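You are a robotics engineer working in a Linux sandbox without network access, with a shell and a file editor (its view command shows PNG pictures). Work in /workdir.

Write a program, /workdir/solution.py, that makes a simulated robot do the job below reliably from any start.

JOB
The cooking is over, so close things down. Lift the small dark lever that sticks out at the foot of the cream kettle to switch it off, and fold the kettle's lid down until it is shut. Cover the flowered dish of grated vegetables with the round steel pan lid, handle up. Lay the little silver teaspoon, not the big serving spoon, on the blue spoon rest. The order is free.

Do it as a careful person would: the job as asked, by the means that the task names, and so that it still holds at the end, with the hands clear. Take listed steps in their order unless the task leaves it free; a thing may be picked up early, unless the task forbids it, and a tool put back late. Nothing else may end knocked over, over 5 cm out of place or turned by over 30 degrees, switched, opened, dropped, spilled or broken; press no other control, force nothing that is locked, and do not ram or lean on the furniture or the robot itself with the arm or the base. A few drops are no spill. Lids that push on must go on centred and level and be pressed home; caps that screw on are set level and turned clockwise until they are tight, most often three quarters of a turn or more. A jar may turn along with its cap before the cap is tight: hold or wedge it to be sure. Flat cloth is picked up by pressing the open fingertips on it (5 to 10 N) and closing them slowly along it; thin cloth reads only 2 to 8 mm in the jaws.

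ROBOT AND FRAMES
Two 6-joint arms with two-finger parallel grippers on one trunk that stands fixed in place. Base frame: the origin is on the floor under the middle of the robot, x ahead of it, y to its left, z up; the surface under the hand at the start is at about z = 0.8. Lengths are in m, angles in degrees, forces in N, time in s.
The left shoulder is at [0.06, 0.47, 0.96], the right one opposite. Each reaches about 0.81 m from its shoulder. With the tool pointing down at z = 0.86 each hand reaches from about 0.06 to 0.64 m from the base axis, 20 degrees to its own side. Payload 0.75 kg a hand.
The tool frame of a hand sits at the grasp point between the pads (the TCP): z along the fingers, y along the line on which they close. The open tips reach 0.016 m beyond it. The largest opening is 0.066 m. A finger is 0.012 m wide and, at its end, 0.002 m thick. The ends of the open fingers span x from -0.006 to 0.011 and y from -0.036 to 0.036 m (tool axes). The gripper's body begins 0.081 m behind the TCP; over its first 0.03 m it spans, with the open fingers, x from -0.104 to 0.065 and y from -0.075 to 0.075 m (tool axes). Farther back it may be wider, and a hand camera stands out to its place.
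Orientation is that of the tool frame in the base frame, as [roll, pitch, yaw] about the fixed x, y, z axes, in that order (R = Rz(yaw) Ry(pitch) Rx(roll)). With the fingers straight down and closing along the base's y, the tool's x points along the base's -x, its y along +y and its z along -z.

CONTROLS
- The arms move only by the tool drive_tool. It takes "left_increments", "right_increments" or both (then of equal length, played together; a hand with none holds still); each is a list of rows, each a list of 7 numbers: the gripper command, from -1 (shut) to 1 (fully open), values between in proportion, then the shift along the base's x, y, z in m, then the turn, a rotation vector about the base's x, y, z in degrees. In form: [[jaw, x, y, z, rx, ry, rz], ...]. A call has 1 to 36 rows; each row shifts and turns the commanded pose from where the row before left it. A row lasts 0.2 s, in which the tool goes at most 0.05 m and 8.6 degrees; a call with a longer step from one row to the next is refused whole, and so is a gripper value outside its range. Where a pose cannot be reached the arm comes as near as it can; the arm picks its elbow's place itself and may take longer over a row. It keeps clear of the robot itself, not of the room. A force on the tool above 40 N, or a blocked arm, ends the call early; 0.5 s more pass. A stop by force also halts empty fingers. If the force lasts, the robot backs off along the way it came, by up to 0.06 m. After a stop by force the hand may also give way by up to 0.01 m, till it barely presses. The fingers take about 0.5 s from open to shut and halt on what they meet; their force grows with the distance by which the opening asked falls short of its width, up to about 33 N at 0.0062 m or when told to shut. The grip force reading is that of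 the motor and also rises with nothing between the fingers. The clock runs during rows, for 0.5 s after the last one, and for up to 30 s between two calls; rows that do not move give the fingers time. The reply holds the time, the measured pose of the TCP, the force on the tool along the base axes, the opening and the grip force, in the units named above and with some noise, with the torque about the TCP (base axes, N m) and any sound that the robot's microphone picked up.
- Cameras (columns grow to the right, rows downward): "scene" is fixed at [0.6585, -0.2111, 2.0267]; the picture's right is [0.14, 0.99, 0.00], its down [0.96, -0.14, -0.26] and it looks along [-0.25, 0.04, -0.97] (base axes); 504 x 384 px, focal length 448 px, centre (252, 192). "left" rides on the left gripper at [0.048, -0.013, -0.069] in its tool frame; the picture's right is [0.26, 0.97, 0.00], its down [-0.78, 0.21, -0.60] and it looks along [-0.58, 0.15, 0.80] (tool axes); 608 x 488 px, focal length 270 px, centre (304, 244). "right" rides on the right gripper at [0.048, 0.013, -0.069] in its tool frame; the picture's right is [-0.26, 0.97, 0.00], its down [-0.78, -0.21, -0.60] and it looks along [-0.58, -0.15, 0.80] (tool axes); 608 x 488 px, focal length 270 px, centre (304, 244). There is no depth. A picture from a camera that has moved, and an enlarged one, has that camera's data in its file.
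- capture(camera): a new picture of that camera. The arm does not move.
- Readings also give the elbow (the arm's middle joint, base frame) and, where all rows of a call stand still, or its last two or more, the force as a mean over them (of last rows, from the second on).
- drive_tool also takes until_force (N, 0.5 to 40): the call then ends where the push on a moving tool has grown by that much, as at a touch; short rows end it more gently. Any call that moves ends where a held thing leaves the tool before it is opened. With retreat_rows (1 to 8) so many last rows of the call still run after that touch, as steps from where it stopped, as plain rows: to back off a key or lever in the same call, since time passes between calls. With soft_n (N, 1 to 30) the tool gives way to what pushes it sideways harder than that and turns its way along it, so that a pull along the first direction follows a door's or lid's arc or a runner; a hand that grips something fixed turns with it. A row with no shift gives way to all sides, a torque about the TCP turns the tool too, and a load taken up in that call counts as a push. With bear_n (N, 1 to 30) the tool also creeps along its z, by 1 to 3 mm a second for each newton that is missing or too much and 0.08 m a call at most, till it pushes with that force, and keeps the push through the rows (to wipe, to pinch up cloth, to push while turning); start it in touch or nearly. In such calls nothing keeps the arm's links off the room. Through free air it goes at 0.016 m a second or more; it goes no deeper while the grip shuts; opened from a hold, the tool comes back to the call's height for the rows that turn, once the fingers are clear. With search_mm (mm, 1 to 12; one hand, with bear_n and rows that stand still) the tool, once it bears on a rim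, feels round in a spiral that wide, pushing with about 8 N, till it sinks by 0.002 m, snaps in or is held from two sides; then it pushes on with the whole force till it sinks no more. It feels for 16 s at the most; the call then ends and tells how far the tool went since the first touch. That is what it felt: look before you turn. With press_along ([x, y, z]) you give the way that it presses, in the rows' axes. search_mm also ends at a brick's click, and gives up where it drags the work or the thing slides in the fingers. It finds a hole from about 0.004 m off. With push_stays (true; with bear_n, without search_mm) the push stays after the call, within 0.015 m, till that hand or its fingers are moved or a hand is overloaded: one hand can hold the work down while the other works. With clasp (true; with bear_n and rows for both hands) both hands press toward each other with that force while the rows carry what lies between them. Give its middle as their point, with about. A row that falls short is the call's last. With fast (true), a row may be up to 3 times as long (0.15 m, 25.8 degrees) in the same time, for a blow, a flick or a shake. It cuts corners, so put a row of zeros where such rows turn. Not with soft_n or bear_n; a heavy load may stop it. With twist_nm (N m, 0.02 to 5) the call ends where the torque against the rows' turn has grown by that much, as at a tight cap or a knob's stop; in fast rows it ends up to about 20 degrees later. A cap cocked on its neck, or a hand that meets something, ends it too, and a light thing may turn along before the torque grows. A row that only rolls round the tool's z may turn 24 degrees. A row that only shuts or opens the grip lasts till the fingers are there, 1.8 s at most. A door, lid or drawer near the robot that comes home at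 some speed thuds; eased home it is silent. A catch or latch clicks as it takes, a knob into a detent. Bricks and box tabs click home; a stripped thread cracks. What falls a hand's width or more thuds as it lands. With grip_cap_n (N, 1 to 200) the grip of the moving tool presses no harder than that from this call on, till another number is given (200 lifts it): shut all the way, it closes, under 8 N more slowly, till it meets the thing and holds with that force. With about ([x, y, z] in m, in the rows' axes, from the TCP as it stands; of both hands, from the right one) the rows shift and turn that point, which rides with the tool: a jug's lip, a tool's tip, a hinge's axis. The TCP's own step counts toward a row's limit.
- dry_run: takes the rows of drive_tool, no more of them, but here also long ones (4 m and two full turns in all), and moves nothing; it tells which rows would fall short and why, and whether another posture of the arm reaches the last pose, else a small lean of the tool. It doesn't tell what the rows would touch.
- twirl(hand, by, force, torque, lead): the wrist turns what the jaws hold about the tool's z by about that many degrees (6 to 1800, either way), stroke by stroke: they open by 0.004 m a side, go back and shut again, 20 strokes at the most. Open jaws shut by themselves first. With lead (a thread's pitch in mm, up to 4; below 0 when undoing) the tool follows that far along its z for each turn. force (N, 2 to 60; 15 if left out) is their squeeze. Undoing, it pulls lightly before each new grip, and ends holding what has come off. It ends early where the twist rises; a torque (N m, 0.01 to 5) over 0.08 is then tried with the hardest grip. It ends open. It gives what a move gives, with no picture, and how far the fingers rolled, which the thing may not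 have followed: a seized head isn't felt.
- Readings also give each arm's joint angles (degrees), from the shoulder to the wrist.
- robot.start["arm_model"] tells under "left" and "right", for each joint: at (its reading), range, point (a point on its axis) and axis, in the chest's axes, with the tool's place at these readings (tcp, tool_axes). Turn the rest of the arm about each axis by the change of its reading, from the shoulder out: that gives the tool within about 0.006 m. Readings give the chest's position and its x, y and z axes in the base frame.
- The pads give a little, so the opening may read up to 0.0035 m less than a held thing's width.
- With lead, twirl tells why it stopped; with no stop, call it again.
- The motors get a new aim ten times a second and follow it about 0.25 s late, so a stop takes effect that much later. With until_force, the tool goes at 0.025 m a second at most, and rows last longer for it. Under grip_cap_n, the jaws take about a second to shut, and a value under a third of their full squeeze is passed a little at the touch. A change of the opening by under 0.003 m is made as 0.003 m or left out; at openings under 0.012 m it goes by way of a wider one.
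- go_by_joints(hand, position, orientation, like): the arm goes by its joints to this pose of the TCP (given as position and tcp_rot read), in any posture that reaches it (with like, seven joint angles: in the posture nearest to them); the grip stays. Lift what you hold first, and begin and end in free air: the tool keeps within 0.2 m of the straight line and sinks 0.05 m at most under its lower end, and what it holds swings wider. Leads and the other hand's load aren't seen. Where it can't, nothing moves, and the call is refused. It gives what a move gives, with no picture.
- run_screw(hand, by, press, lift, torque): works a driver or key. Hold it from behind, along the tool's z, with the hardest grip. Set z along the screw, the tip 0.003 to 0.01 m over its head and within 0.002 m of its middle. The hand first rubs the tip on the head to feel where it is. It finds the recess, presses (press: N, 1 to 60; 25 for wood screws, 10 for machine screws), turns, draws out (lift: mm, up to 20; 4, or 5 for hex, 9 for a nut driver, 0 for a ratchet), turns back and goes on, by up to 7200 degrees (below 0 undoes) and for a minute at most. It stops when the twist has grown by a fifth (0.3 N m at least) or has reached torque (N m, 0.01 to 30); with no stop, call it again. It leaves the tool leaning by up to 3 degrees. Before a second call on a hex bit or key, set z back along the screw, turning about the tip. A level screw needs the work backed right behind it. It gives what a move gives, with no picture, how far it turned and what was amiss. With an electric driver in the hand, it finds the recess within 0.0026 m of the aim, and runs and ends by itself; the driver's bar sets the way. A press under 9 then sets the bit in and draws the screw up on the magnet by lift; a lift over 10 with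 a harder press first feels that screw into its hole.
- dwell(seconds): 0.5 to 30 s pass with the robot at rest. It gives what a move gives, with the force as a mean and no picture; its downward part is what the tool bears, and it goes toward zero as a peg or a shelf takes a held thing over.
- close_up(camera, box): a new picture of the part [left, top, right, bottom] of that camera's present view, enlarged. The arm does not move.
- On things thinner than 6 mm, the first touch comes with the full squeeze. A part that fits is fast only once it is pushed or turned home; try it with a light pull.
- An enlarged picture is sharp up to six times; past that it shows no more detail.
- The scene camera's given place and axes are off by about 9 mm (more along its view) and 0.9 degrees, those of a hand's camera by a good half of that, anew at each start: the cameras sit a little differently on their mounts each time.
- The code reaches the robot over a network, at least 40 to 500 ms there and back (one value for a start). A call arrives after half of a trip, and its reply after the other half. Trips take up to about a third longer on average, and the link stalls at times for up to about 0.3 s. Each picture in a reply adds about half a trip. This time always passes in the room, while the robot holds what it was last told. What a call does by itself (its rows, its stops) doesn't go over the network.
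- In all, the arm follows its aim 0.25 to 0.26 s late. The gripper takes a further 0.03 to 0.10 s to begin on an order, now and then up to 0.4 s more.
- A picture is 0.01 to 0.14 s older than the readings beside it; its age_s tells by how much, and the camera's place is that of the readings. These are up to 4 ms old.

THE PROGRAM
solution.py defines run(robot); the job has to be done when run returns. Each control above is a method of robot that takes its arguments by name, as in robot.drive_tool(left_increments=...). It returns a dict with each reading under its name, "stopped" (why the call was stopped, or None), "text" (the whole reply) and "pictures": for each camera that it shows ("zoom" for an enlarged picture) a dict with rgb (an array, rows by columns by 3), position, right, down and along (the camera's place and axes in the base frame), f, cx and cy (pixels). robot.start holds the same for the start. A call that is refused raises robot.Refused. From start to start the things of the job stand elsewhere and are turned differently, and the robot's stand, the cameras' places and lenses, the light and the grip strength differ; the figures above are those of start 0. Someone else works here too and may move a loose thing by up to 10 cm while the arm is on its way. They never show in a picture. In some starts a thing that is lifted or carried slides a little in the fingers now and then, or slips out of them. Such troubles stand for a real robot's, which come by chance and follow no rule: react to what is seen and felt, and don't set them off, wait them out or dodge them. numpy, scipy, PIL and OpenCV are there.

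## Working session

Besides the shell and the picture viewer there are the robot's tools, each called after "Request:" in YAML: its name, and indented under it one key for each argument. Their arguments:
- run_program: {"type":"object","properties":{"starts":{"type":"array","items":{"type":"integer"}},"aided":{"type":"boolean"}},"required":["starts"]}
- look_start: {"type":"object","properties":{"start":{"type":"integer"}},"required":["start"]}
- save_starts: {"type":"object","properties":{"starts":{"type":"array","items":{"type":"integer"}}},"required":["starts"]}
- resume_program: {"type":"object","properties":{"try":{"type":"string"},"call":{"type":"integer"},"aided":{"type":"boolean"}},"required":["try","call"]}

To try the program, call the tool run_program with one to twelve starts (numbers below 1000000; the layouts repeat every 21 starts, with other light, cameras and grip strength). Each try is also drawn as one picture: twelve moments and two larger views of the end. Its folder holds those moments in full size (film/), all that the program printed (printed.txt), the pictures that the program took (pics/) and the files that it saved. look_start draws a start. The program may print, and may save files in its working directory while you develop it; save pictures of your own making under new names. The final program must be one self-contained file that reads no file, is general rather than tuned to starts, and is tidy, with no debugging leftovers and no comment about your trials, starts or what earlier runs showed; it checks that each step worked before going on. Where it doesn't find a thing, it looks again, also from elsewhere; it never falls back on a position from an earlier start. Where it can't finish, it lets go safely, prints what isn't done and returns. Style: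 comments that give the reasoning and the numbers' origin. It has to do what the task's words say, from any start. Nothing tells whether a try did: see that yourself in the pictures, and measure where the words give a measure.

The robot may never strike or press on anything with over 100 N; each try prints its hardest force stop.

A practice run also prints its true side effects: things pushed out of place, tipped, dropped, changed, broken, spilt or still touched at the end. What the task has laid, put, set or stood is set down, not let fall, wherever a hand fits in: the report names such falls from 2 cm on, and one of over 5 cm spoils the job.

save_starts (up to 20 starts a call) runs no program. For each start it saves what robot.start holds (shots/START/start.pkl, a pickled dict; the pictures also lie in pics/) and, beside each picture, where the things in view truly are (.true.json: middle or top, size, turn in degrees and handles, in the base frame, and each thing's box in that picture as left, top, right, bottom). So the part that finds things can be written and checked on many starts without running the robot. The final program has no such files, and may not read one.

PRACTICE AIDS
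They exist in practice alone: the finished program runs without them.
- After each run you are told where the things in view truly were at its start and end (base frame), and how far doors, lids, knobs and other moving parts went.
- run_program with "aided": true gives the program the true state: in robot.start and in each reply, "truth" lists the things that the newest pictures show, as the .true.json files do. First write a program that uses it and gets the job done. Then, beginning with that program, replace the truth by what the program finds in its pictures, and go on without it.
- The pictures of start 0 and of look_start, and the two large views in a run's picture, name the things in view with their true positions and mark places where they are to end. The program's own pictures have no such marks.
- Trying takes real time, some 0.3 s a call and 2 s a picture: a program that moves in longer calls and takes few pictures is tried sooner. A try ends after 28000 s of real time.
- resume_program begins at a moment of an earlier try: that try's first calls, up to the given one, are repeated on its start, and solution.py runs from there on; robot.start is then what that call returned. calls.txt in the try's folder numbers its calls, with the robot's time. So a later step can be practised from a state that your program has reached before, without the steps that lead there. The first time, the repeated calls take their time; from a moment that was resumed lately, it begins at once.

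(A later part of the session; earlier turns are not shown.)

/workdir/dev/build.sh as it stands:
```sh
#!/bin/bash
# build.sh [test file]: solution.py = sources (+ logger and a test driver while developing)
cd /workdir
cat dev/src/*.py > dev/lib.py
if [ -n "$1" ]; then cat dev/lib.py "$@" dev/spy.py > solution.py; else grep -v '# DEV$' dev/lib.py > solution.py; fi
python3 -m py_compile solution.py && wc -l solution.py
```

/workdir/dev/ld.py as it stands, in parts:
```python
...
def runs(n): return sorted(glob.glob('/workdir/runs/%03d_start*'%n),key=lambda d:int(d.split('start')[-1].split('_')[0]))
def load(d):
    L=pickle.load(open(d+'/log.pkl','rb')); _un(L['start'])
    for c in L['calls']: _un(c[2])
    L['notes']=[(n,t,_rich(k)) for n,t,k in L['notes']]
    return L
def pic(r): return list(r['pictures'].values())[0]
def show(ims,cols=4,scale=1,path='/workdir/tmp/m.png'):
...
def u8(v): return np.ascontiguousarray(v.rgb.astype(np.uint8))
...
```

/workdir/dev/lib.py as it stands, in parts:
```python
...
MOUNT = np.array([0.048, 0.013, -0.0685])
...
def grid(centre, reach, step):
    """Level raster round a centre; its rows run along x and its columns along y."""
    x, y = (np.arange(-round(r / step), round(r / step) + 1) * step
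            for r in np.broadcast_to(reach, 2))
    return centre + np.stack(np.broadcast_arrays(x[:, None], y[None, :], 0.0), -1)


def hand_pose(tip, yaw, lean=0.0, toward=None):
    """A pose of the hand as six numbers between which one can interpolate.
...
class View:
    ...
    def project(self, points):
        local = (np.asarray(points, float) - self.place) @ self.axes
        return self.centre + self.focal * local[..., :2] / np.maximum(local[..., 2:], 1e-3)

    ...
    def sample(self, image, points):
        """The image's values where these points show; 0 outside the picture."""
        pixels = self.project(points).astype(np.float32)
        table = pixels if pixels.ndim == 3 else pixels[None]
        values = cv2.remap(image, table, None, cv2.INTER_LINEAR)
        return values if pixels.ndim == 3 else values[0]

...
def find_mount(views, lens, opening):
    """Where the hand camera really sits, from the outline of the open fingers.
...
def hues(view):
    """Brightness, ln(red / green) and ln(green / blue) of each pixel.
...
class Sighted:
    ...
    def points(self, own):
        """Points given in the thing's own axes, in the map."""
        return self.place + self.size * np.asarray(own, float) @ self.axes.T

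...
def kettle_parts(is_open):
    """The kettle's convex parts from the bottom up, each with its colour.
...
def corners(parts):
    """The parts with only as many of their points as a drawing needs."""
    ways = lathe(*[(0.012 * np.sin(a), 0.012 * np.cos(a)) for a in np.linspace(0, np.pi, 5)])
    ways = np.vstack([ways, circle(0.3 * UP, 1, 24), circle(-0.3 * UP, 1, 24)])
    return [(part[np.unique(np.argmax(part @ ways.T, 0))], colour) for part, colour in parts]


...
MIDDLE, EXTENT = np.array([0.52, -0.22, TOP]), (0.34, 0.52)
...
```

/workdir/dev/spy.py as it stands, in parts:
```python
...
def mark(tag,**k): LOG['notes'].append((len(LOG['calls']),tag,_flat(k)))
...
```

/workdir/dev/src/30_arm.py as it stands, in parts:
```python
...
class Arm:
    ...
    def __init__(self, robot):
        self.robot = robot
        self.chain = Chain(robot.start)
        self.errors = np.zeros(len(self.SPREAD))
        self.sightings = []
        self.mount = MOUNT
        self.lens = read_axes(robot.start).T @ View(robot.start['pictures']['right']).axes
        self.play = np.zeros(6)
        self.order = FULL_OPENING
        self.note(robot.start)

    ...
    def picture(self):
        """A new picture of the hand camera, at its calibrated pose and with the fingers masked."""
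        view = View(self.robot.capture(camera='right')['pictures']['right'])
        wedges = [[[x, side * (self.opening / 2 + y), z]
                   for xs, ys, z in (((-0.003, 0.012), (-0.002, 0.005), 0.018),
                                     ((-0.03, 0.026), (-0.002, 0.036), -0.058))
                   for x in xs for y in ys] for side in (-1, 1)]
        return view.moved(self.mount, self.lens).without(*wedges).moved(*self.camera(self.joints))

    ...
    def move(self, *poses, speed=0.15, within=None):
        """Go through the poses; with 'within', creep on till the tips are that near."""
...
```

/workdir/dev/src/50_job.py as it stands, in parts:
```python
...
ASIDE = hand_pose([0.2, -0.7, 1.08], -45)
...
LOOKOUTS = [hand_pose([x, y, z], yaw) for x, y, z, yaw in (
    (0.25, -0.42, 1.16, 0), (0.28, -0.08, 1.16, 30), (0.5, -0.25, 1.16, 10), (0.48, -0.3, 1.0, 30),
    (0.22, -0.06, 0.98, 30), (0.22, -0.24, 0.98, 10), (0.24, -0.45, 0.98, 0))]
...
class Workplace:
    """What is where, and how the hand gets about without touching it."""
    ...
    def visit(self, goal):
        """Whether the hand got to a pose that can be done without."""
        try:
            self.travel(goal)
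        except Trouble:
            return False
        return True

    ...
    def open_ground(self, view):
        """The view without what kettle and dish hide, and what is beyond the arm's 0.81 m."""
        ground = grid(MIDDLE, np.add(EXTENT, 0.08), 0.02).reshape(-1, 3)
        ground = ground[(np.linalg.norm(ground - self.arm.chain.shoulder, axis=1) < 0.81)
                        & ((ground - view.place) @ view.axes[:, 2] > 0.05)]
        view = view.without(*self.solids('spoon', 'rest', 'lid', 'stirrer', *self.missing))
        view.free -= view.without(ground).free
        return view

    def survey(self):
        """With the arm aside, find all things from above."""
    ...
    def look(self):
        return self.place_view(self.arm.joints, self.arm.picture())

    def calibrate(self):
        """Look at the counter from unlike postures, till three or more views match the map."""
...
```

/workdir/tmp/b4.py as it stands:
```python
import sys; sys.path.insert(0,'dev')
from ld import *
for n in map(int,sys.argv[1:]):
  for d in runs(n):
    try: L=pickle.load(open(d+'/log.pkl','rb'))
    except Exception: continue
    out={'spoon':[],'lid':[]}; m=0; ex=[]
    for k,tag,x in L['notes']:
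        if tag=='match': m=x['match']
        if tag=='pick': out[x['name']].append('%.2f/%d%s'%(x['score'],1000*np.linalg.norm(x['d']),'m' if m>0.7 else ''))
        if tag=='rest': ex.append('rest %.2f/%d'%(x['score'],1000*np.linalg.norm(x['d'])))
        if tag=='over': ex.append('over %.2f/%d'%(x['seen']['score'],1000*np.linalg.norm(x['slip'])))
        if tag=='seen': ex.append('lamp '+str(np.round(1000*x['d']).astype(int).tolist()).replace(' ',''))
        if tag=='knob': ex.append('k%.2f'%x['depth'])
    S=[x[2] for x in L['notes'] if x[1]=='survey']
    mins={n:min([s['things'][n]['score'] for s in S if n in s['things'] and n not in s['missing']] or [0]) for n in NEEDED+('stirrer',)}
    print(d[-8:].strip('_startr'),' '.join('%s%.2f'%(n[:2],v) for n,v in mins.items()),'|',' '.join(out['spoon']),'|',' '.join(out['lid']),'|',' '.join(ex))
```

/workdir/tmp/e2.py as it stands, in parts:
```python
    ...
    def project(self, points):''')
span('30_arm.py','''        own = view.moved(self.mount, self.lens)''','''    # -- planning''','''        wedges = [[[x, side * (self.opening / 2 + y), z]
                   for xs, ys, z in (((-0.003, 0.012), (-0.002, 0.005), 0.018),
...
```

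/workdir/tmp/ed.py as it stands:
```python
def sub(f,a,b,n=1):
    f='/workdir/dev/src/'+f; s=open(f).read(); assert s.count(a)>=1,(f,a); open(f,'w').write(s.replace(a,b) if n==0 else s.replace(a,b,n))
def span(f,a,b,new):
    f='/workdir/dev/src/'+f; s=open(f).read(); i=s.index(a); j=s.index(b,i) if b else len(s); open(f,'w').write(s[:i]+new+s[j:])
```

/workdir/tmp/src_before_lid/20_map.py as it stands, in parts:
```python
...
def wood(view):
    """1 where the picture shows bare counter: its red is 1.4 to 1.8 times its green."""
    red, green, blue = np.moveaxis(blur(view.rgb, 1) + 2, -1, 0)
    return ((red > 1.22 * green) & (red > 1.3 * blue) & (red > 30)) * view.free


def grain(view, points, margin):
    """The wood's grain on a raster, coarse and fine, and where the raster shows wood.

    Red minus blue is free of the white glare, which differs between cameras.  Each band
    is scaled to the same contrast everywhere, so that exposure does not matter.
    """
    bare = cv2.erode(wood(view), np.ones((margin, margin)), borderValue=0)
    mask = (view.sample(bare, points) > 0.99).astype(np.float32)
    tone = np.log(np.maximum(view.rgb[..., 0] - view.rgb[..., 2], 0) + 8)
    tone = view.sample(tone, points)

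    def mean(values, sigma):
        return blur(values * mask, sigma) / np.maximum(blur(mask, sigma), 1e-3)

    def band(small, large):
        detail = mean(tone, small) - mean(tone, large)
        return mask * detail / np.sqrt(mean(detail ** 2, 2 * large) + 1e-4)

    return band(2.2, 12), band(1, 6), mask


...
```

```bash
cd /workdir; cat > tmp/e1.py <<'EOF'
import sys; sys.path.insert(0,'tmp')
from ed import *
sub('20_map.py', '''def grain(view, points, margin):''', '''def light_gains(*views):
    """Gains for red, green and blue that take out the light's strength and the camera's cast.

    They give the bare counter the colour that it has where white china looks white.
    """
    boards = np.vstack([view.rgb[wood(view) > 0] for view in views])
    return np.float32([120, 75, 46] / np.median(boards, 0)) if len(boards) > 1000 else np.ones(3, np.float32)


def balanced(rgb, gains):
    """What was too bright to tell its colour stays white."""
    return np.minimum(rgb * gains, 255 * gains.min())


def grain(view, points, margin):''')
sub('25_scene.py', '''    return view
''', '''    view.rgb = balanced(view.rgb, light_gains(whole))
    return view
''')
sub('30_arm.py', '''        self.mount = MOUNT
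''', '''        self.mount, self.gains = MOUNT, np.ones(3, np.float32)
''')
sub('30_arm.py', '''        wedges = [[[x, side''', '''        view.rgb = balanced(view.rgb, self.gains)
        wedges = [[[x, side''')
EOF
python3 tmp/e1.py; cat > dev/t_look.py <<'EOF'
def run(robot):
    place = Workplace(robot)
    place.arm.move(hand_pose([0.27, -0.45, 1.1], 0), ASIDE, speed=0.2)
    place.survey()
    print('missing', place.missing)
    place.calibrate()
    for i,pose in enumerate(LOOKOUTS):
        if place.visit(pose):
            view = place.look()
            mark('look', i=i, view=view)
        else: print('no visit', i)
EOF
sed -n '/def calibrate/,$p' dev/src/50_job.py
```

```text
    def calibrate(self):
        """Look at the counter from unlike postures, till three or more views match the map."""
        arm = self.arm
        for nudge in ([0, 0, 0], [0.02, -0.05, 0.03], [-0.03, 0.03, 0.05]):
            shots = []
            for pose in POSTURES:
                if self.visit(shifted(pose, nudge)):
                    shots.append((arm.joints, arm.picture()))
            if len(shots) > 1 and not arm.sightings:
                arm.mount = find_mount([view for _, view in shots], arm.lens, arm.opening)
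            for shot in shots:
                self.place_view(*shot)
            if len(arm.sightings) >= 3:
                return
        raise Trouble('the hand camera does not find its place over the counter')
```

```bash
cd /workdir; cat > tmp/e2.py <<'EOF'
import sys; sys.path.insert(0,'tmp')
from ed import *
sub('50_job.py', '''            if len(shots) > 1 and not arm.sightings:
                arm.mount = find_mount([view for _, view in shots], arm.lens, arm.opening)
''', '''            if len(shots) > 1 and not arm.sightings:
                views = [view for _, view in shots]
                arm.mount = find_mount(views, arm.lens, arm.opening)
                arm.gains = arm.gains * light_gains(*views)
''')
EOF
python3 tmp/e2.py; dev/build.sh dev/t_look.py
```

```text
1913 solution.py
```

Request:
run_program:
  starts: [297,278,244,280,266,250,222,261,240,209,283,111]
  aided: true

```text
start 297: the program ran to its end; ended at 52 s after 24 calls; force stops 0; side effects: none; picture: runs/027_start297/film.png
truly, at the start (base frame, m): kettle switch middle [0.394, -0.025, 0.829], turned to 14.0 degrees (shut 0.0, open 14.0); kettle lid middle [0.491, -0.023, 1.072], turned to 81.7 degrees (shut 0.0, open 82.0); steel pan lid middle [0.71, -0.182, 0.817], turned -90.0 degrees; flowered bowl middle [0.51, -0.2, 0.825], turned -90.0 degrees; teaspoon middle [0.314, -0.176, 0.807], turned -99.0 degrees; spoon rest middle [0.422, -0.421, 0.814], turned 79.0 degrees; kettle middle [0.49, -0.002, 0.914], turned -90.0 degrees; place mat middle [0.412, 0.555, 0.803], turned -90.0 degrees
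truly, at the end (base frame, m): kettle switch middle [0.394, -0.025, 0.829], turned to 14.0 degrees (shut 0.0, open 14.0); kettle lid middle [0.491, -0.023, 1.072], turned to 81.7 degrees (shut 0.0, open 82.0); steel pan lid middle [0.71, -0.182, 0.817], turned -90.0 degrees; flowered bowl middle [0.51, -0.2, 0.825], turned -90.0 degrees; teaspoon middle [0.314, -0.176, 0.807], turned -99.0 degrees; spoon rest middle [0.422, -0.421, 0.814], turned 79.0 degrees; sponge middle [0.6, -0.38, 0.816]; place mat middle [0.412, 0.555, 0.803], turned -90.0 degrees; cutlery drawer middle [0.51, -0.5, 0.685], slid to 0.0 (shut 0.0, open 0.33)
truly, parts that move: kettle switch turns from 0 (shut) to 14 (open) degrees: 14 at the start, 14 to 14 on the way, 14 at the end; kettle lid turns from 0 (shut) to 82 (open) degrees: 81.7 at the start, 81.7 to 81.7 on the way, 81.7 at the end; small plate knob turns from 0 (shut) to -250 (open) degrees: -0 at the start, -0 to -0 on the way, -0 at the end; cutlery drawer slides from 0 (shut) to 330 (open) mm: 0 at the start, 0 to 0 on the way, 0 at the end
missing set()
no visit 1
no visit 2
calls 24 pics 14 cpu 19

start 278: the program ran to its end; ended at 53 s after 24 calls; force stops 0; side effects: none; picture: runs/027_start278/film.png
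truly, at the start (base frame, m): kettle switch middle [0.344, 0.025, 0.829], turned to 14.0 degrees (shut 0.0, open 14.0); kettle lid middle [0.441, 0.027, 1.072], turned to 81.7 degrees (shut 0.0, open 82.0); steel pan lid middle [0.66, -0.132, 0.817], turned -90.0 degrees; flowered bowl middle [0.46, -0.15, 0.825], turned -90.0 degrees; teaspoon middle [0.247, -0.137, 0.807], turned -82.0 degrees; spoon rest middle [0.33, -0.399, 0.814], turned 122.0 degrees; place mat middle [0.362, 0.605, 0.803], turned -90.0 degrees; kettle middle [0.44, 0.048, 0.914], turned -90.0 degrees
truly, at the end (base frame, m): kettle switch middle [0.344, 0.025, 0.829], turned to 14.0 degrees (shut 0.0, open 14.0); kettle lid middle [0.441, 0.027, 1.072], turned to 81.7 degrees (shut 0.0, open 82.0); steel pan lid middle [0.66, -0.132, 0.817], turned -90.0 degrees; flowered bowl middle [0.46, -0.15, 0.825], turned -90.0 degrees; teaspoon middle [0.247, -0.137, 0.807], turned -82.0 degrees; spoon rest middle [0.33, -0.399, 0.814], turned 122.0 degrees; sponge middle [0.55, -0.33, 0.816]; place mat middle [0.362, 0.605, 0.803], turned -90.0 degrees; trivet middle [0.635, -0.46, 0.809], turned -90.0 degrees
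truly, parts that move: kettle switch turns from 0 (shut) to 14 (open) degrees: 14 at the start, 14 to 14 on the way, 14 at the end; kettle lid turns from 0 (shut) to 82 (open) degrees: 81.7 at the start, 81.7 to 81.7 on the way, 81.7 at the end; small plate knob turns from 0 (shut) to -250 (open) degrees: -0 at the start, -0 to -0 on the way, -0 at the end
missing set()
no visit 1
no visit 2
calls 24 pics 14 cpu 17

start 244: the program ran to its end; ended at 61 s after 26 calls; force stops 0; side effects: none; picture: runs/027_start244/film.png
truly, at the start (base frame, m): kettle switch middle [0.344, 0.025, 0.829], turned to 14.0 degrees (shut 0.0, open 14.0); kettle lid middle [0.441, 0.027, 1.072], turned to 81.7 degrees (shut 0.0, open 82.0); steel pan lid middle [0.66, -0.132, 0.817], turned -90.0 degrees; flowered bowl middle [0.46, -0.15, 0.825], turned -90.0 degrees; teaspoon middle [0.274, -0.156, 0.807], turned -90.0 degrees; spoon rest middle [0.323, -0.422, 0.814], turned -125.0 degrees; place mat middle [0.362, 0.605, 0.803], turned -90.0 degrees; kettle middle [0.44, 0.048, 0.914], turned -90.0 degrees
truly, at the end (base frame, m): kettle switch middle [0.344, 0.025, 0.829], turned to 14.0 degrees (shut 0.0, open 14.0); kettle lid middle [0.441, 0.027, 1.072], turned to 81.7 degrees (shut 0.0, open 82.0); steel pan lid middle [0.66, -0.132, 0.817], turned -90.0 degrees; flowered bowl middle [0.46, -0.15, 0.825], turned -90.0 degrees; teaspoon middle [0.274, -0.156, 0.807], turned -90.0 degrees; spoon rest middle [0.323, -0.422, 0.814], turned -125.0 degrees; sponge middle [0.55, -0.33, 0.816]; place mat middle [0.362, 0.605, 0.803], turned -90.0 degrees; trivet middle [0.635, -0.46, 0.809], turned -90.0 degrees
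truly, parts that move: kettle switch turns from 0 (shut) to 14 (open) degrees: 14 at the start, 14 to 14 on the way, 14 at the end; kettle lid turns from 0 (shut) to 82 (open) degrees: 81.7 at the start, 81.7 to 81.7 on the way, 81.7 at the end; small plate knob turns from 0 (shut) to -250 (open) degrees: -0 at the start, -0 to -0 on the way, -0 at the end
missing set()
no visit 1
no visit 2
calls 26 pics 16 cpu 22

start 280: the program ran to its end; ended at 57 s after 26 calls; force stops 0; side effects: none; picture: runs/027_start280/film.png
truly, at the start (base frame, m): kettle switch middle [0.344, 0.025, 0.829], turned to 14.0 degrees (shut 0.0, open 14.0); kettle lid middle [0.441, 0.027, 1.072], turned to 81.7 degrees (shut 0.0, open 82.0); steel pan lid middle [0.66, -0.132, 0.817], turned -90.0 degrees; flowered bowl middle [0.46, -0.15, 0.825], turned -90.0 degrees; teaspoon middle [0.322, -0.102, 0.807], turned 70.0 degrees; spoon rest middle [0.352, -0.365, 0.814], turned 51.0 degrees; place mat middle [0.362, 0.605, 0.803], turned -90.0 degrees; kettle middle [0.44, 0.049, 0.914], turned -90.0 degrees
truly, at the end (base frame, m): kettle switch middle [0.344, 0.025, 0.829], turned to 14.0 degrees (shut 0.0, open 14.0); kettle lid middle [0.441, 0.027, 1.072], turned to 81.7 degrees (shut 0.0, open 82.0); steel pan lid middle [0.66, -0.132, 0.817], turned -90.0 degrees; flowered bowl middle [0.46, -0.15, 0.825], turned -90.0 degrees; teaspoon middle [0.322, -0.102, 0.807], turned 70.0 degrees; spoon rest middle [0.352, -0.365, 0.814], turned 51.0 degrees; sponge middle [0.55, -0.33, 0.816]; place mat middle [0.362, 0.605, 0.803], turned -90.0 degrees; trivet middle [0.635, -0.46, 0.809], turned -90.0 degrees
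truly, parts that move: kettle switch turns from 0 (shut) to 14 (open) degrees: 14 at the start, 14 to 14 on the way, 14 at the end; kettle lid turns from 0 (shut) to 82 (open) degrees: 81.7 at the start, 81.7 to 81.7 on the way, 81.7 at the end; small plate knob turns from 0 (shut) to -250 (open) degrees: -0 at the start, -0 to -0 on the way, -0 at the end
missing set()
no visit 1
no visit 2
calls 26 pics 16 cpu 21

start 266: the program ran to its end; ended at 59 s after 29 calls; force stops 0; side effects: none; picture: runs/027_start266/film.png
truly, at the start (base frame, m): kettle switch middle [0.344, 0.025, 0.829], turned to 14.0 degrees (shut 0.0, open 14.0); kettle lid middle [0.441, 0.027, 1.072], turned to 81.7 degrees (shut 0.0, open 82.0); steel pan lid middle [0.66, -0.132, 0.817], turned -90.0 degrees; flowered bowl middle [0.46, -0.15, 0.825], turned -90.0 degrees; teaspoon middle [0.309, -0.144, 0.807], turned -88.0 degrees; spoon rest middle [0.333, -0.383, 0.814], turned -112.0 degrees; kettle middle [0.44, 0.048, 0.914], turned -90.0 degrees; place mat middle [0.362, 0.605, 0.803], turned -90.0 degrees
truly, at the end (base frame, m): kettle switch middle [0.344, 0.025, 0.829], turned to 14.0 degrees (shut 0.0, open 14.0); kettle lid middle [0.441, 0.027, 1.072], turned to 81.7 degrees (shut 0.0, open 82.0); steel pan lid middle [0.66, -0.132, 0.817], turned -90.0 degrees; flowered bowl middle [0.46, -0.15, 0.825], turned -90.0 degrees; teaspoon middle [0.309, -0.144, 0.807], turned -88.0 degrees; spoon rest middle [0.333, -0.383, 0.814], turned -112.0 degrees; sponge middle [0.55, -0.33, 0.816]; place mat middle [0.362, 0.605, 0.803], turned -90.0 degrees; trivet middle [0.635, -0.46, 0.809], turned -90.0 degrees
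truly, parts that move: kettle switch turns from 0 (shut) to 14 (open) degrees: 14 at the start, 14 to 14 on the way, 14 at the end; kettle lid turns from 0 (shut) to 82 (open) degrees: 81.7 at the start, 81.7 to 81.7 on the way, 81.7 at the end; small plate knob turns from 0 (shut) to -250 (open) degrees: -0 at the start, -0 to -0 on the way, -0 at the end
missing set()
no visit 1
no visit 2
calls 29 pics 19 cpu 22

start 250: the program ran to its end; ended at 54 s after 26 calls; force stops 0; side effects: none; picture: runs/027_start250/film.png
truly, at the start (base frame, m): kettle switch middle [0.344, 0.025, 0.829], turned to 14.0 degrees (shut 0.0, open 14.0); kettle lid middle [0.441, 0.027, 1.072], turned to 81.7 degrees (shut 0.0, open 82.0); steel pan lid middle [0.66, -0.132, 0.817], turned -90.0 degrees; flowered bowl middle [0.458, -0.166, 0.825], turned 178.0 degrees; teaspoon middle [0.295, -0.074, 0.807], turned 100.0 degrees; spoon rest middle [0.366, -0.416, 0.814], turned 174.0 degrees; place mat middle [0.362, 0.605, 0.803], turned -90.0 degrees; kettle middle [0.44, 0.048, 0.914], turned -90.0 degrees
truly, at the end (base frame, m): kettle switch middle [0.344, 0.025, 0.829], turned to 14.0 degrees (shut 0.0, open 14.0); kettle lid middle [0.441, 0.027, 1.072], turned to 81.7 degrees (shut 0.0, open 82.0); steel pan lid middle [0.66, -0.132, 0.817], turned -90.0 degrees; flowered bowl middle [0.458, -0.166, 0.825], turned 178.0 degrees; teaspoon middle [0.295, -0.074, 0.807], turned 100.0 degrees; spoon rest middle [0.366, -0.416, 0.814], turned 174.0 degrees; sponge middle [0.55, -0.33, 0.816]; place mat middle [0.362, 0.605, 0.803], turned -90.0 degrees; trivet middle [0.635, -0.46, 0.809], turned -90.0 degrees
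truly, parts that move: kettle switch turns from 0 (shut) to 14 (open) degrees: 14 at the start, 14 to 14 on the way, 14 at the end; kettle lid turns from 0 (shut) to 82 (open) degrees: 81.7 at the start, 81.7 to 81.7 on the way, 81.7 at the end; small plate knob turns from 0 (shut) to -250 (open) degrees: -0 at the start, -0 to -0 on the way, -0 at the end
missing set()
no visit 1
no visit 2
calls 26 pics 16 cpu 19

start 222: the program ran to its end; ended at 56 s after 26 calls; force stops 0; side effects: none; picture: runs/027_start222/film.png
truly, at the start (base frame, m): kettle switch middle [0.344, 0.025, 0.829], turned to 14.0 degrees (shut 0.0, open 14.0); kettle lid middle [0.441, 0.027, 1.072], turned to 81.7 degrees (shut 0.0, open 82.0); steel pan lid middle [0.66, -0.132, 0.817], turned -90.0 degrees; flowered bowl middle [0.46, -0.15, 0.825], turned -90.0 degrees; teaspoon middle [0.319, -0.138, 0.807], turned -78.0 degrees; spoon rest middle [0.393, -0.424, 0.814], turned -77.0 degrees; place mat middle [0.362, 0.605, 0.803], turned -90.0 degrees; kettle middle [0.44, 0.048, 0.914], turned -90.0 degrees
truly, at the end (base frame, m): kettle switch middle [0.344, 0.025, 0.829], turned to 14.0 degrees (shut 0.0, open 14.0); kettle lid middle [0.441, 0.027, 1.072], turned to 81.7 degrees (shut 0.0, open 82.0); steel pan lid middle [0.66, -0.132, 0.817], turned -90.0 degrees; flowered bowl middle [0.46, -0.15, 0.825], turned -90.0 degrees; teaspoon middle [0.319, -0.138, 0.807], turned -78.0 degrees; spoon rest middle [0.393, -0.424, 0.814], turned -77.0 degrees; sponge middle [0.55, -0.33, 0.816]; place mat middle [0.362, 0.605, 0.803], turned -90.0 degrees; trivet middle [0.635, -0.46, 0.809], turned -90.0 degrees
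truly, parts that move: kettle switch turns from 0 (shut) to 14 (open) degrees: 14 at the start, 14 to 14 on the way, 14 at the end; kettle lid turns from 0 (shut) to 82 (open) degrees: 81.7 at the start, 81.7 to 81.7 on the way, 81.7 at the end; small plate knob turns from 0 (shut) to -250 (open) degrees: -0 at the start, -0 to -0 on the way, -0 at the end
missing set()
no visit 1
no visit 2
calls 26 pics 16 cpu 19

start 261: the program ran to its end; ended at 75 s after 32 calls; force stops 0; side effects: none; picture: runs/027_start261/film.png
truly, at the start (base frame, m): kettle switch middle [0.344, 0.075, 0.829], turned to 14.0 degrees (shut 0.0, open 14.0); kettle lid middle [0.441, 0.077, 1.072], turned to 81.7 degrees (shut 0.0, open 82.0); steel pan lid middle [0.66, -0.082, 0.817], turned -90.0 degrees; flowered bowl middle [0.46, -0.1, 0.825], turned -90.0 degrees; teaspoon middle [0.246, -0.001, 0.807], turned 95.0 degrees; spoon rest middle [0.351, -0.258, 0.814], turned 177.0 degrees; place mat middle [0.362, 0.655, 0.803], turned -90.0 degrees
truly, at the end (base frame, m): kettle switch middle [0.344, 0.075, 0.829], turned to 14.0 degrees (shut 0.0, open 14.0); kettle lid middle [0.441, 0.077, 1.072], turned to 81.7 degrees (shut 0.0, open 82.0); steel pan lid middle [0.66, -0.082, 0.817], turned -90.0 degrees; flowered bowl middle [0.46, -0.1, 0.825], turned -90.0 degrees; teaspoon middle [0.246, -0.001, 0.807], turned 95.0 degrees; spoon rest middle [0.351, -0.258, 0.814], turned 177.0 degrees; sponge middle [0.55, -0.28, 0.816]; place mat middle [0.362, 0.655, 0.803], turned -90.0 degrees; trivet middle [0.635, -0.41, 0.809], turned -90.0 degrees
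truly, parts that move: kettle switch turns from 0 (shut) to 14 (open) degrees: 14 at the start, 14 to 14 on the way, 14 at the end; kettle lid turns from 0 (shut) to 82 (open) degrees: 81.7 at the start, 81.7 to 81.7 on the way, 81.7 at the end; kitchen timer dial turns from 0 (shut) to 355 (open) degrees: 0 at the start, 0 to 0 on the way, 0 at the end; small plate knob turns from 0 (shut) to -250 (open) degrees: -0 at the start, -0 to -0 on the way, -0 at the end
missing set()
no visit 1
no visit 2
calls 32 pics 18 cpu 21

start 240: the program ran to its end; ended at 95 s after 40 calls; force stops 0; side effects: none; picture: runs/027_start240/film.png
truly, at the start (base frame, m): kettle switch middle [0.344, 0.075, 0.829], turned to 14.0 degrees (shut 0.0, open 14.0); kettle lid middle [0.441, 0.077, 1.072], turned to 81.7 degrees (shut 0.0, open 82.0); steel pan lid middle [0.66, -0.082, 0.817], turned -90.0 degrees; flowered bowl middle [0.46, -0.1, 0.825], turned -90.0 degrees; teaspoon middle [0.246, -0.001, 0.807], turned 95.0 degrees; spoon rest middle [0.351, -0.258, 0.814], turned 177.0 degrees; place mat middle [0.362, 0.655, 0.803], turned -90.0 degrees
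truly, at the end (base frame, m): kettle switch middle [0.344, 0.075, 0.829], turned to 14.0 degrees (shut 0.0, open 14.0); kettle lid middle [0.441, 0.077, 1.072], turned to 81.7 degrees (shut 0.0, open 82.0); steel pan lid middle [0.66, -0.082, 0.817], turned -90.0 degrees; flowered bowl middle [0.46, -0.1, 0.825], turned -90.0 degrees; teaspoon middle [0.246, -0.001, 0.807], turned 95.0 degrees; spoon rest middle [0.351, -0.258, 0.814], turned 177.0 degrees; sponge middle [0.55, -0.28, 0.816]; place mat middle [0.362, 0.655, 0.803], turned -90.0 degrees; trivet middle [0.635, -0.41, 0.809], turned -90.0 degrees
truly, parts that move: kettle switch turns from 0 (shut) to 14 (open) degrees: 14 at the start, 14 to 14 on the way, 14 at the end; kettle lid turns from 0 (shut) to 82 (open) degrees: 81.7 at the start, 81.7 to 81.7 on the way, 81.7 at the end; small plate knob turns from 0 (shut) to -250 (open) degrees: -0 at the start, -0 to -0 on the way, -0 at the end
missing set()
no visit 1
no visit 2
calls 40 pics 22 cpu 27

start 209: the program ran to its end; ended at 49 s after 26 calls; force stops 0; side effects: none; picture: runs/027_start209/film.png
truly, at the start (base frame, m): kettle switch middle [0.344, 0.025, 0.829], turned to 14.0 degrees (shut 0.0, open 14.0); kettle lid middle [0.441, 0.027, 1.072], turned to 81.7 degrees (shut 0.0, open 82.0); steel pan lid middle [0.66, -0.132, 0.817], turned -90.0 degrees; flowered bowl middle [0.46, -0.15, 0.825], turned -90.0 degrees; teaspoon middle [0.265, -0.093, 0.807], turned -117.0 degrees; spoon rest middle [0.315, -0.442, 0.814], turned 33.0 degrees; kettle middle [0.44, 0.049, 0.914], turned -90.0 degrees; place mat middle [0.362, 0.605, 0.803], turned -90.0 degrees
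truly, at the end (base frame, m): kettle switch middle [0.344, 0.025, 0.829], turned to 14.0 degrees (shut 0.0, open 14.0); kettle lid middle [0.441, 0.027, 1.072], turned to 81.7 degrees (shut 0.0, open 82.0); steel pan lid middle [0.66, -0.132, 0.817], turned -90.0 degrees; flowered bowl middle [0.46, -0.15, 0.825], turned -90.0 degrees; teaspoon middle [0.265, -0.093, 0.807], turned -117.0 degrees; spoon rest middle [0.315, -0.442, 0.814], turned 33.0 degrees; sponge middle [0.55, -0.33, 0.816]; place mat middle [0.362, 0.605, 0.803], turned -90.0 degrees; trivet middle [0.635, -0.46, 0.809], turned -90.0 degrees
truly, parts that move: kettle switch turns from 0 (shut) to 14 (open) degrees: 14 at the start, 14 to 14 on the way, 14 at the end; kettle lid turns from 0 (shut) to 82 (open) degrees: 81.7 at the start, 81.7 to 81.7 on the way, 81.7 at the end; small plate knob turns from 0 (shut) to -250 (open) degrees: -0 at the start, -0 to -0 on the way, -0 at the end
missing set()
no visit 1
no visit 2
calls 26 pics 16 cpu 18

start 283: the program ran to its end; ended at 90 s after 37 calls; force stops 0; side effects: none; picture: runs/027_start283/film.png
truly, at the start (base frame, m): kettle switch middle [0.344, -0.025, 0.829], turned to 14.0 degrees (shut 0.0, open 14.0); kettle lid middle [0.441, -0.023, 1.072], turned to 81.7 degrees (shut 0.0, open 82.0); steel pan lid middle [0.66, -0.182, 0.817], turned -90.0 degrees; flowered bowl middle [0.46, -0.2, 0.825], turned -90.0 degrees; teaspoon middle [0.281, -0.242, 0.807], turned 142.0 degrees; spoon rest middle [0.335, -0.409, 0.814], turned -171.0 degrees; place mat middle [0.362, 0.555, 0.803], turned -90.0 degrees; kettle middle [0.44, -0.002, 0.914], turned -90.0 degrees
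truly, at the end (base frame, m): kettle switch middle [0.344, -0.025, 0.829], turned to 14.0 degrees (shut 0.0, open 14.0); kettle lid middle [0.441, -0.023, 1.072], turned to 81.7 degrees (shut 0.0, open 82.0); steel pan lid middle [0.66, -0.182, 0.817], turned -90.0 degrees; flowered bowl middle [0.46, -0.2, 0.825], turned -90.0 degrees; teaspoon middle [0.281, -0.242, 0.807], turned 142.0 degrees; spoon rest middle [0.335, -0.409, 0.814], turned -171.0 degrees; sponge middle [0.55, -0.38, 0.816]; place mat middle [0.362, 0.555, 0.803], turned -90.0 degrees
truly, parts that move: kettle switch turns from 0 (shut) to 14 (open) degrees: 14 at the start, 14 to 14 on the way, 14 at the end; kettle lid turns from 0 (shut) to 82 (open) degrees: 81.7 at the start, 81.7 to 81.7 on the way, 81.7 at the end; small plate knob turns from 0 (shut) to -250 (open) degrees: -0 at the start, -0 to -0 on the way, -0 at the end
missing set()
no visit 1
no visit 2
calls 37 pics 23 cpu 25

start 111: the program ran to its end; ended at 55 s after 24 calls; force stops 0; side effects: none; picture: runs/027_start111/film.png
truly, at the start (base frame, m): kettle switch middle [0.344, 0.025, 0.829], turned to 14.0 degrees (shut 0.0, open 14.0); kettle lid middle [0.441, 0.027, 1.072], turned to 81.7 degrees (shut 0.0, open 82.0); steel pan lid middle [0.66, -0.132, 0.817], turned -90.0 degrees; flowered bowl middle [0.46, -0.15, 0.825], turned -90.0 degrees; teaspoon middle [0.275, -0.126, 0.807], turned 63.0 degrees; spoon rest middle [0.329, -0.426, 0.814], turned 70.0 degrees; kettle middle [0.44, 0.049, 0.914], turned -90.0 degrees; place mat middle [0.362, 0.605, 0.803], turned -90.0 degrees
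truly, at the end (base frame, m): kettle switch middle [0.344, 0.025, 0.829], turned to 14.0 degrees (shut 0.0, open 14.0); kettle lid middle [0.441, 0.027, 1.072], turned to 81.7 degrees (shut 0.0, open 82.0); steel pan lid middle [0.66, -0.132, 0.817], turned -90.0 degrees; flowered bowl middle [0.46, -0.15, 0.825], turned -90.0 degrees; teaspoon middle [0.275, -0.126, 0.807], turned 63.0 degrees; spoon rest middle [0.329, -0.426, 0.814], turned 70.0 degrees; sponge middle [0.55, -0.33, 0.816]; place mat middle [0.362, 0.605, 0.803], turned -90.0 degrees; trivet middle [0.635, -0.46, 0.809], turned -90.0 degrees
truly, parts that move: kettle switch turns from 0 (shut) to 14 (open) degrees: 14 at the start, 14 to 14 on the way, 14 at the end; kettle lid turns from 0 (shut) to 82 (open) degrees: 81.7 at the start, 81.7 to 81.7 on the way, 81.7 at the end; small plate knob turns from 0 (shut) to -250 (open) degrees: -0 at the start, -0 to -0 on the way, -0 at the end
missing set()
no visit 1
no visit 2
calls 24 pics 14 cpu 18
```

```bash
cd /workdir; python3 tmp/b4.py 27; cat > tmp/b6.py <<'EOF'
import sys; sys.path.insert(0,'dev')
from ld import *
for d in runs(27):
    L=pickle.load(open(d+'/log.pkl','rb'))
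    print(d[-3:],' '.join(('%.2f'%x['match'] if t=='match' else 'L%d'%x['i']) for k,t,x in L['notes'] if t in('match','look')))
ims=[]
for st in (240,283,261):
    L=load('runs/027_start%d'%st); v=[x[2] for x in L['notes'] if x[1]=='survey'][0]['view']
    ims.append(cv2.resize(v.sample(v.rgb,grid(MIDDLE,np.add(EXTENT,0.06),0.002)),(608,488)))
    ims+=[pic(c[2])['rgb'] for c in L['calls'] if c[0]=='capture' and c[1]['camera']=='right'][:4]
show(ims,5,0.45)
EOF
python3 tmp/b6.py
```

```text
111 ke0.54 di1.00 li0.41 re0.93 sp0.73 st0.83 |  |  | 
209 ke0.81 di0.94 li0.47 re0.90 sp0.63 st0.88 |  |  | 
222 ke0.62 di0.96 li0.47 re0.87 sp0.63 st0.90 |  |  | 
240 ke0.79 di1.00 li0.61 re0.91 sp0.70 st0.81 |  |  | 
244 ke0.69 di1.00 li0.38 re0.92 sp0.78 st0.83 |  |  | 
250 ke0.39 di1.00 li0.41 re0.87 sp0.73 st0.77 |  |  | 
261 ke0.62 di0.99 li0.44 re0.91 sp0.78 st0.81 |  |  | 
266 ke0.56 di1.00 li0.35 re0.90 sp0.76 st0.77 |  |  | 
278 ke0.72 di1.00 li0.26 re0.89 sp0.81 st0.78 |  |  | 
280 ke0.76 di0.86 li0.32 re0.89 sp0.79 st0.87 |  |  | 
283 ke0.73 di1.00 li0.46 re0.90 sp0.67 st0.82 |  |  | 
297 ke0.77 di0.78 li0.33 re0.88 sp0.79 st0.87 |  |  | 
111 0.93 0.93 0.88 0.92 0.94 L0 0.94 L3 0.95 L4 0.93 L5 0.92 L6
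209 0.94 0.92 0.88 0.90 0.93 L0 0.92 L3 0.88 L4 0.91 L5 0.94 L6
222 0.96 0.94 0.91 0.89 0.94 L0 0.94 L3 0.88 L4 0.93 L5 0.93 L6
240 0.00 0.00 0.53 0.89 0.00 0.00 0.35 0.90 0.00 0.31 0.70 0.91 0.45 L0 0.84 L3 0.90 L4 0.82 L5 0.00 L6
244 0.93 0.93 0.89 0.89 0.94 L0 0.94 L3 0.91 L4 0.93 L5 0.93 L6
250 0.95 0.93 0.89 0.92 0.94 L0 0.95 L3 0.95 L4 0.95 L5 0.94 L6
261 0.00 0.29 0.75 0.91 0.00 0.00 0.49 0.95 0.50 L0 0.95 L3 0.93 L4 0.85 L5 0.00 L6
266 0.92 0.90 0.90 0.92 0.94 L0 0.94 L3 0.93 L4 0.93 L5 0.92 L6
278 0.91 0.95 0.88 0.90 0.92 L0 0.94 L3 0.92 L4 0.93 L5 0.92 L6
280 0.85 0.88 0.85 0.87 0.86 L0 0.91 L3 0.92 L4 0.89 L5 0.84 L6
283 0.54 0.69 0.90 0.92 0.44 0.60 0.90 0.93 0.94 L0 0.94 L3 0.93 L4 0.93 L5 0.94 L6
297 0.84 0.89 0.82 0.88 0.86 L0 0.92 L3 0.87 L4 0.84 L5 0.80 L6
```

View /workdir/tmp/m.png

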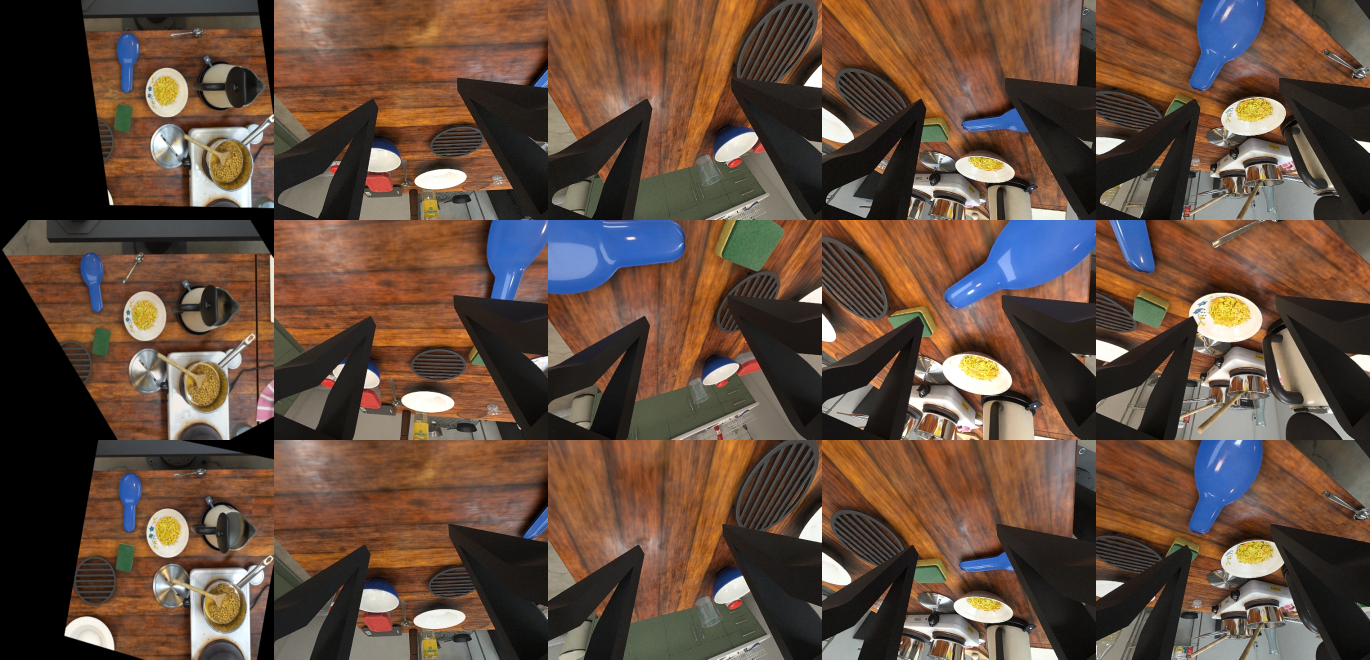

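```bash
cd /workdir; cat > tmp/k1.py <<'EOF'
import sys; sys.path.insert(0,'dev')
from ld import *
ims=[]
def labels(v,K):
    lab=np.zeros(v.rgb.shape[:2],np.uint8)
    for part,col in corners(kettle_parts(True)): cv2.fillConvexPoly(lab,cv2.convexHull(np.int32(v.project(K.points(part)))),int(np.argmax(col))+1)
    return lab
for d in runs(27):
    L=load(d); S=[x[2] for x in L['notes'] if x[1]=='survey'][0]; v=S['view']; K=S['things']['kettle']
    lab=labels(v,K); b,w,y=hues(v); o=[]
    for c in (1,2,3):
        m=cv2.erode(np.uint8(lab==c),np.ones((3,3)))>0
        o.append('%s %s %s'%(np.percentile(b[m],[20,50,80]).astype(int),np.percentile(w[m],[20,50,80]).round(2),np.percentile(y[m],[50]).round(2)))
    print(d[-3:],' | '.join(o))
    if d[-3:] in('250','266','111'):
        c=np.int32(v.project(K.points([0,0,0.1]))); sl=np.s_[max(c[1]-150,0):c[1]+150,c[0]-170:c[0]+170]
        ims+= [u8(v)[sl]]
        for x in L['notes']:
            if x[1]=='look' and x[2]['i'] in(0,3,4): ims.append(cv2.resize(u8(x[2]['view']),(374,300)))
show(ims,4,0.9)
EOF
python3 tmp/k1.py
```

```text
111 [30 48 73] [0.01 0.12 0.19] [0.12] | [152 166 175] [0.08 0.14 0.18] [0.23] | [ 72  86 100] [-0.    0.04  0.15] [0.12]
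209 [36 45 67] [-0.01  0.09  0.16] [0.11] | [156 164 170] [0.07 0.11 0.15] [0.23] | [ 42  78 105] [0.02 0.05 0.17] [0.14]
222 [35 47 71] [0.02 0.12 0.21] [0.11] | [150 159 168] [0.08 0.13 0.19] [0.2] | [55 77 97] [0.03 0.07 0.21] [0.11]
240 [32 39 58] [0.   0.1  0.15] [0.09] | [160 168 172] [0.04 0.07 0.13] [0.2] | [ 26  51 112] [-0.    0.03  0.17] [0.08]
244 [34 46 69] [-0.03  0.06  0.13] [0.02] | [153 169 174] [0.03 0.06 0.09] [0.11] | [ 65  82 109] [0.01 0.06 0.16] [0.1]
250 [30 50 80] [0.04 0.14 0.21] [0.11] | [155 167 175] [0.1  0.13 0.21] [0.18] | [ 74  88 105] [0.01 0.05 0.12] [0.08]
261 [36 48 74] [-0.05  0.04  0.11] [0.01] | [164 176 183] [0.03 0.06 0.16] [0.13] | [ 70  89 112] [-0.01  0.03  0.15] [0.09]
266 [27 45 70] [-0.02  0.09  0.19] [0.06] | [148 161 169] [0.05 0.1  0.15] [0.19] | [71 79 97] [-0.02  0.02  0.1 ] [0.07]
278 [35 48 72] [-0.04  0.05  0.13] [0.02] | [152 171 178] [0.03 0.05 0.08] [0.1] | [ 72  87 118] [-0.02  0.04  0.14] [0.07]
280 [16 47 71] [-0.06 -0.01  0.05] [0.] | [160 170 179] [0.01 0.02 0.03] [0.09] | [ 73  90 122] [-0.08 -0.05 -0.  ] [0.01]
283 [34 42 66] [-0.01  0.09  0.15] [0.08] | [153 162 170] [0.08 0.12 0.17] [0.2] | [ 36  65 107] [0.01 0.05 0.18] [0.12]
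297 [17 45 77] [-0.06 -0.02  0.04] [-0.01] | [164 173 183] [0.02 0.03 0.03] [0.08] | [ 74  93 126] [-0.08 -0.05 -0.  ] [-0.01]
```

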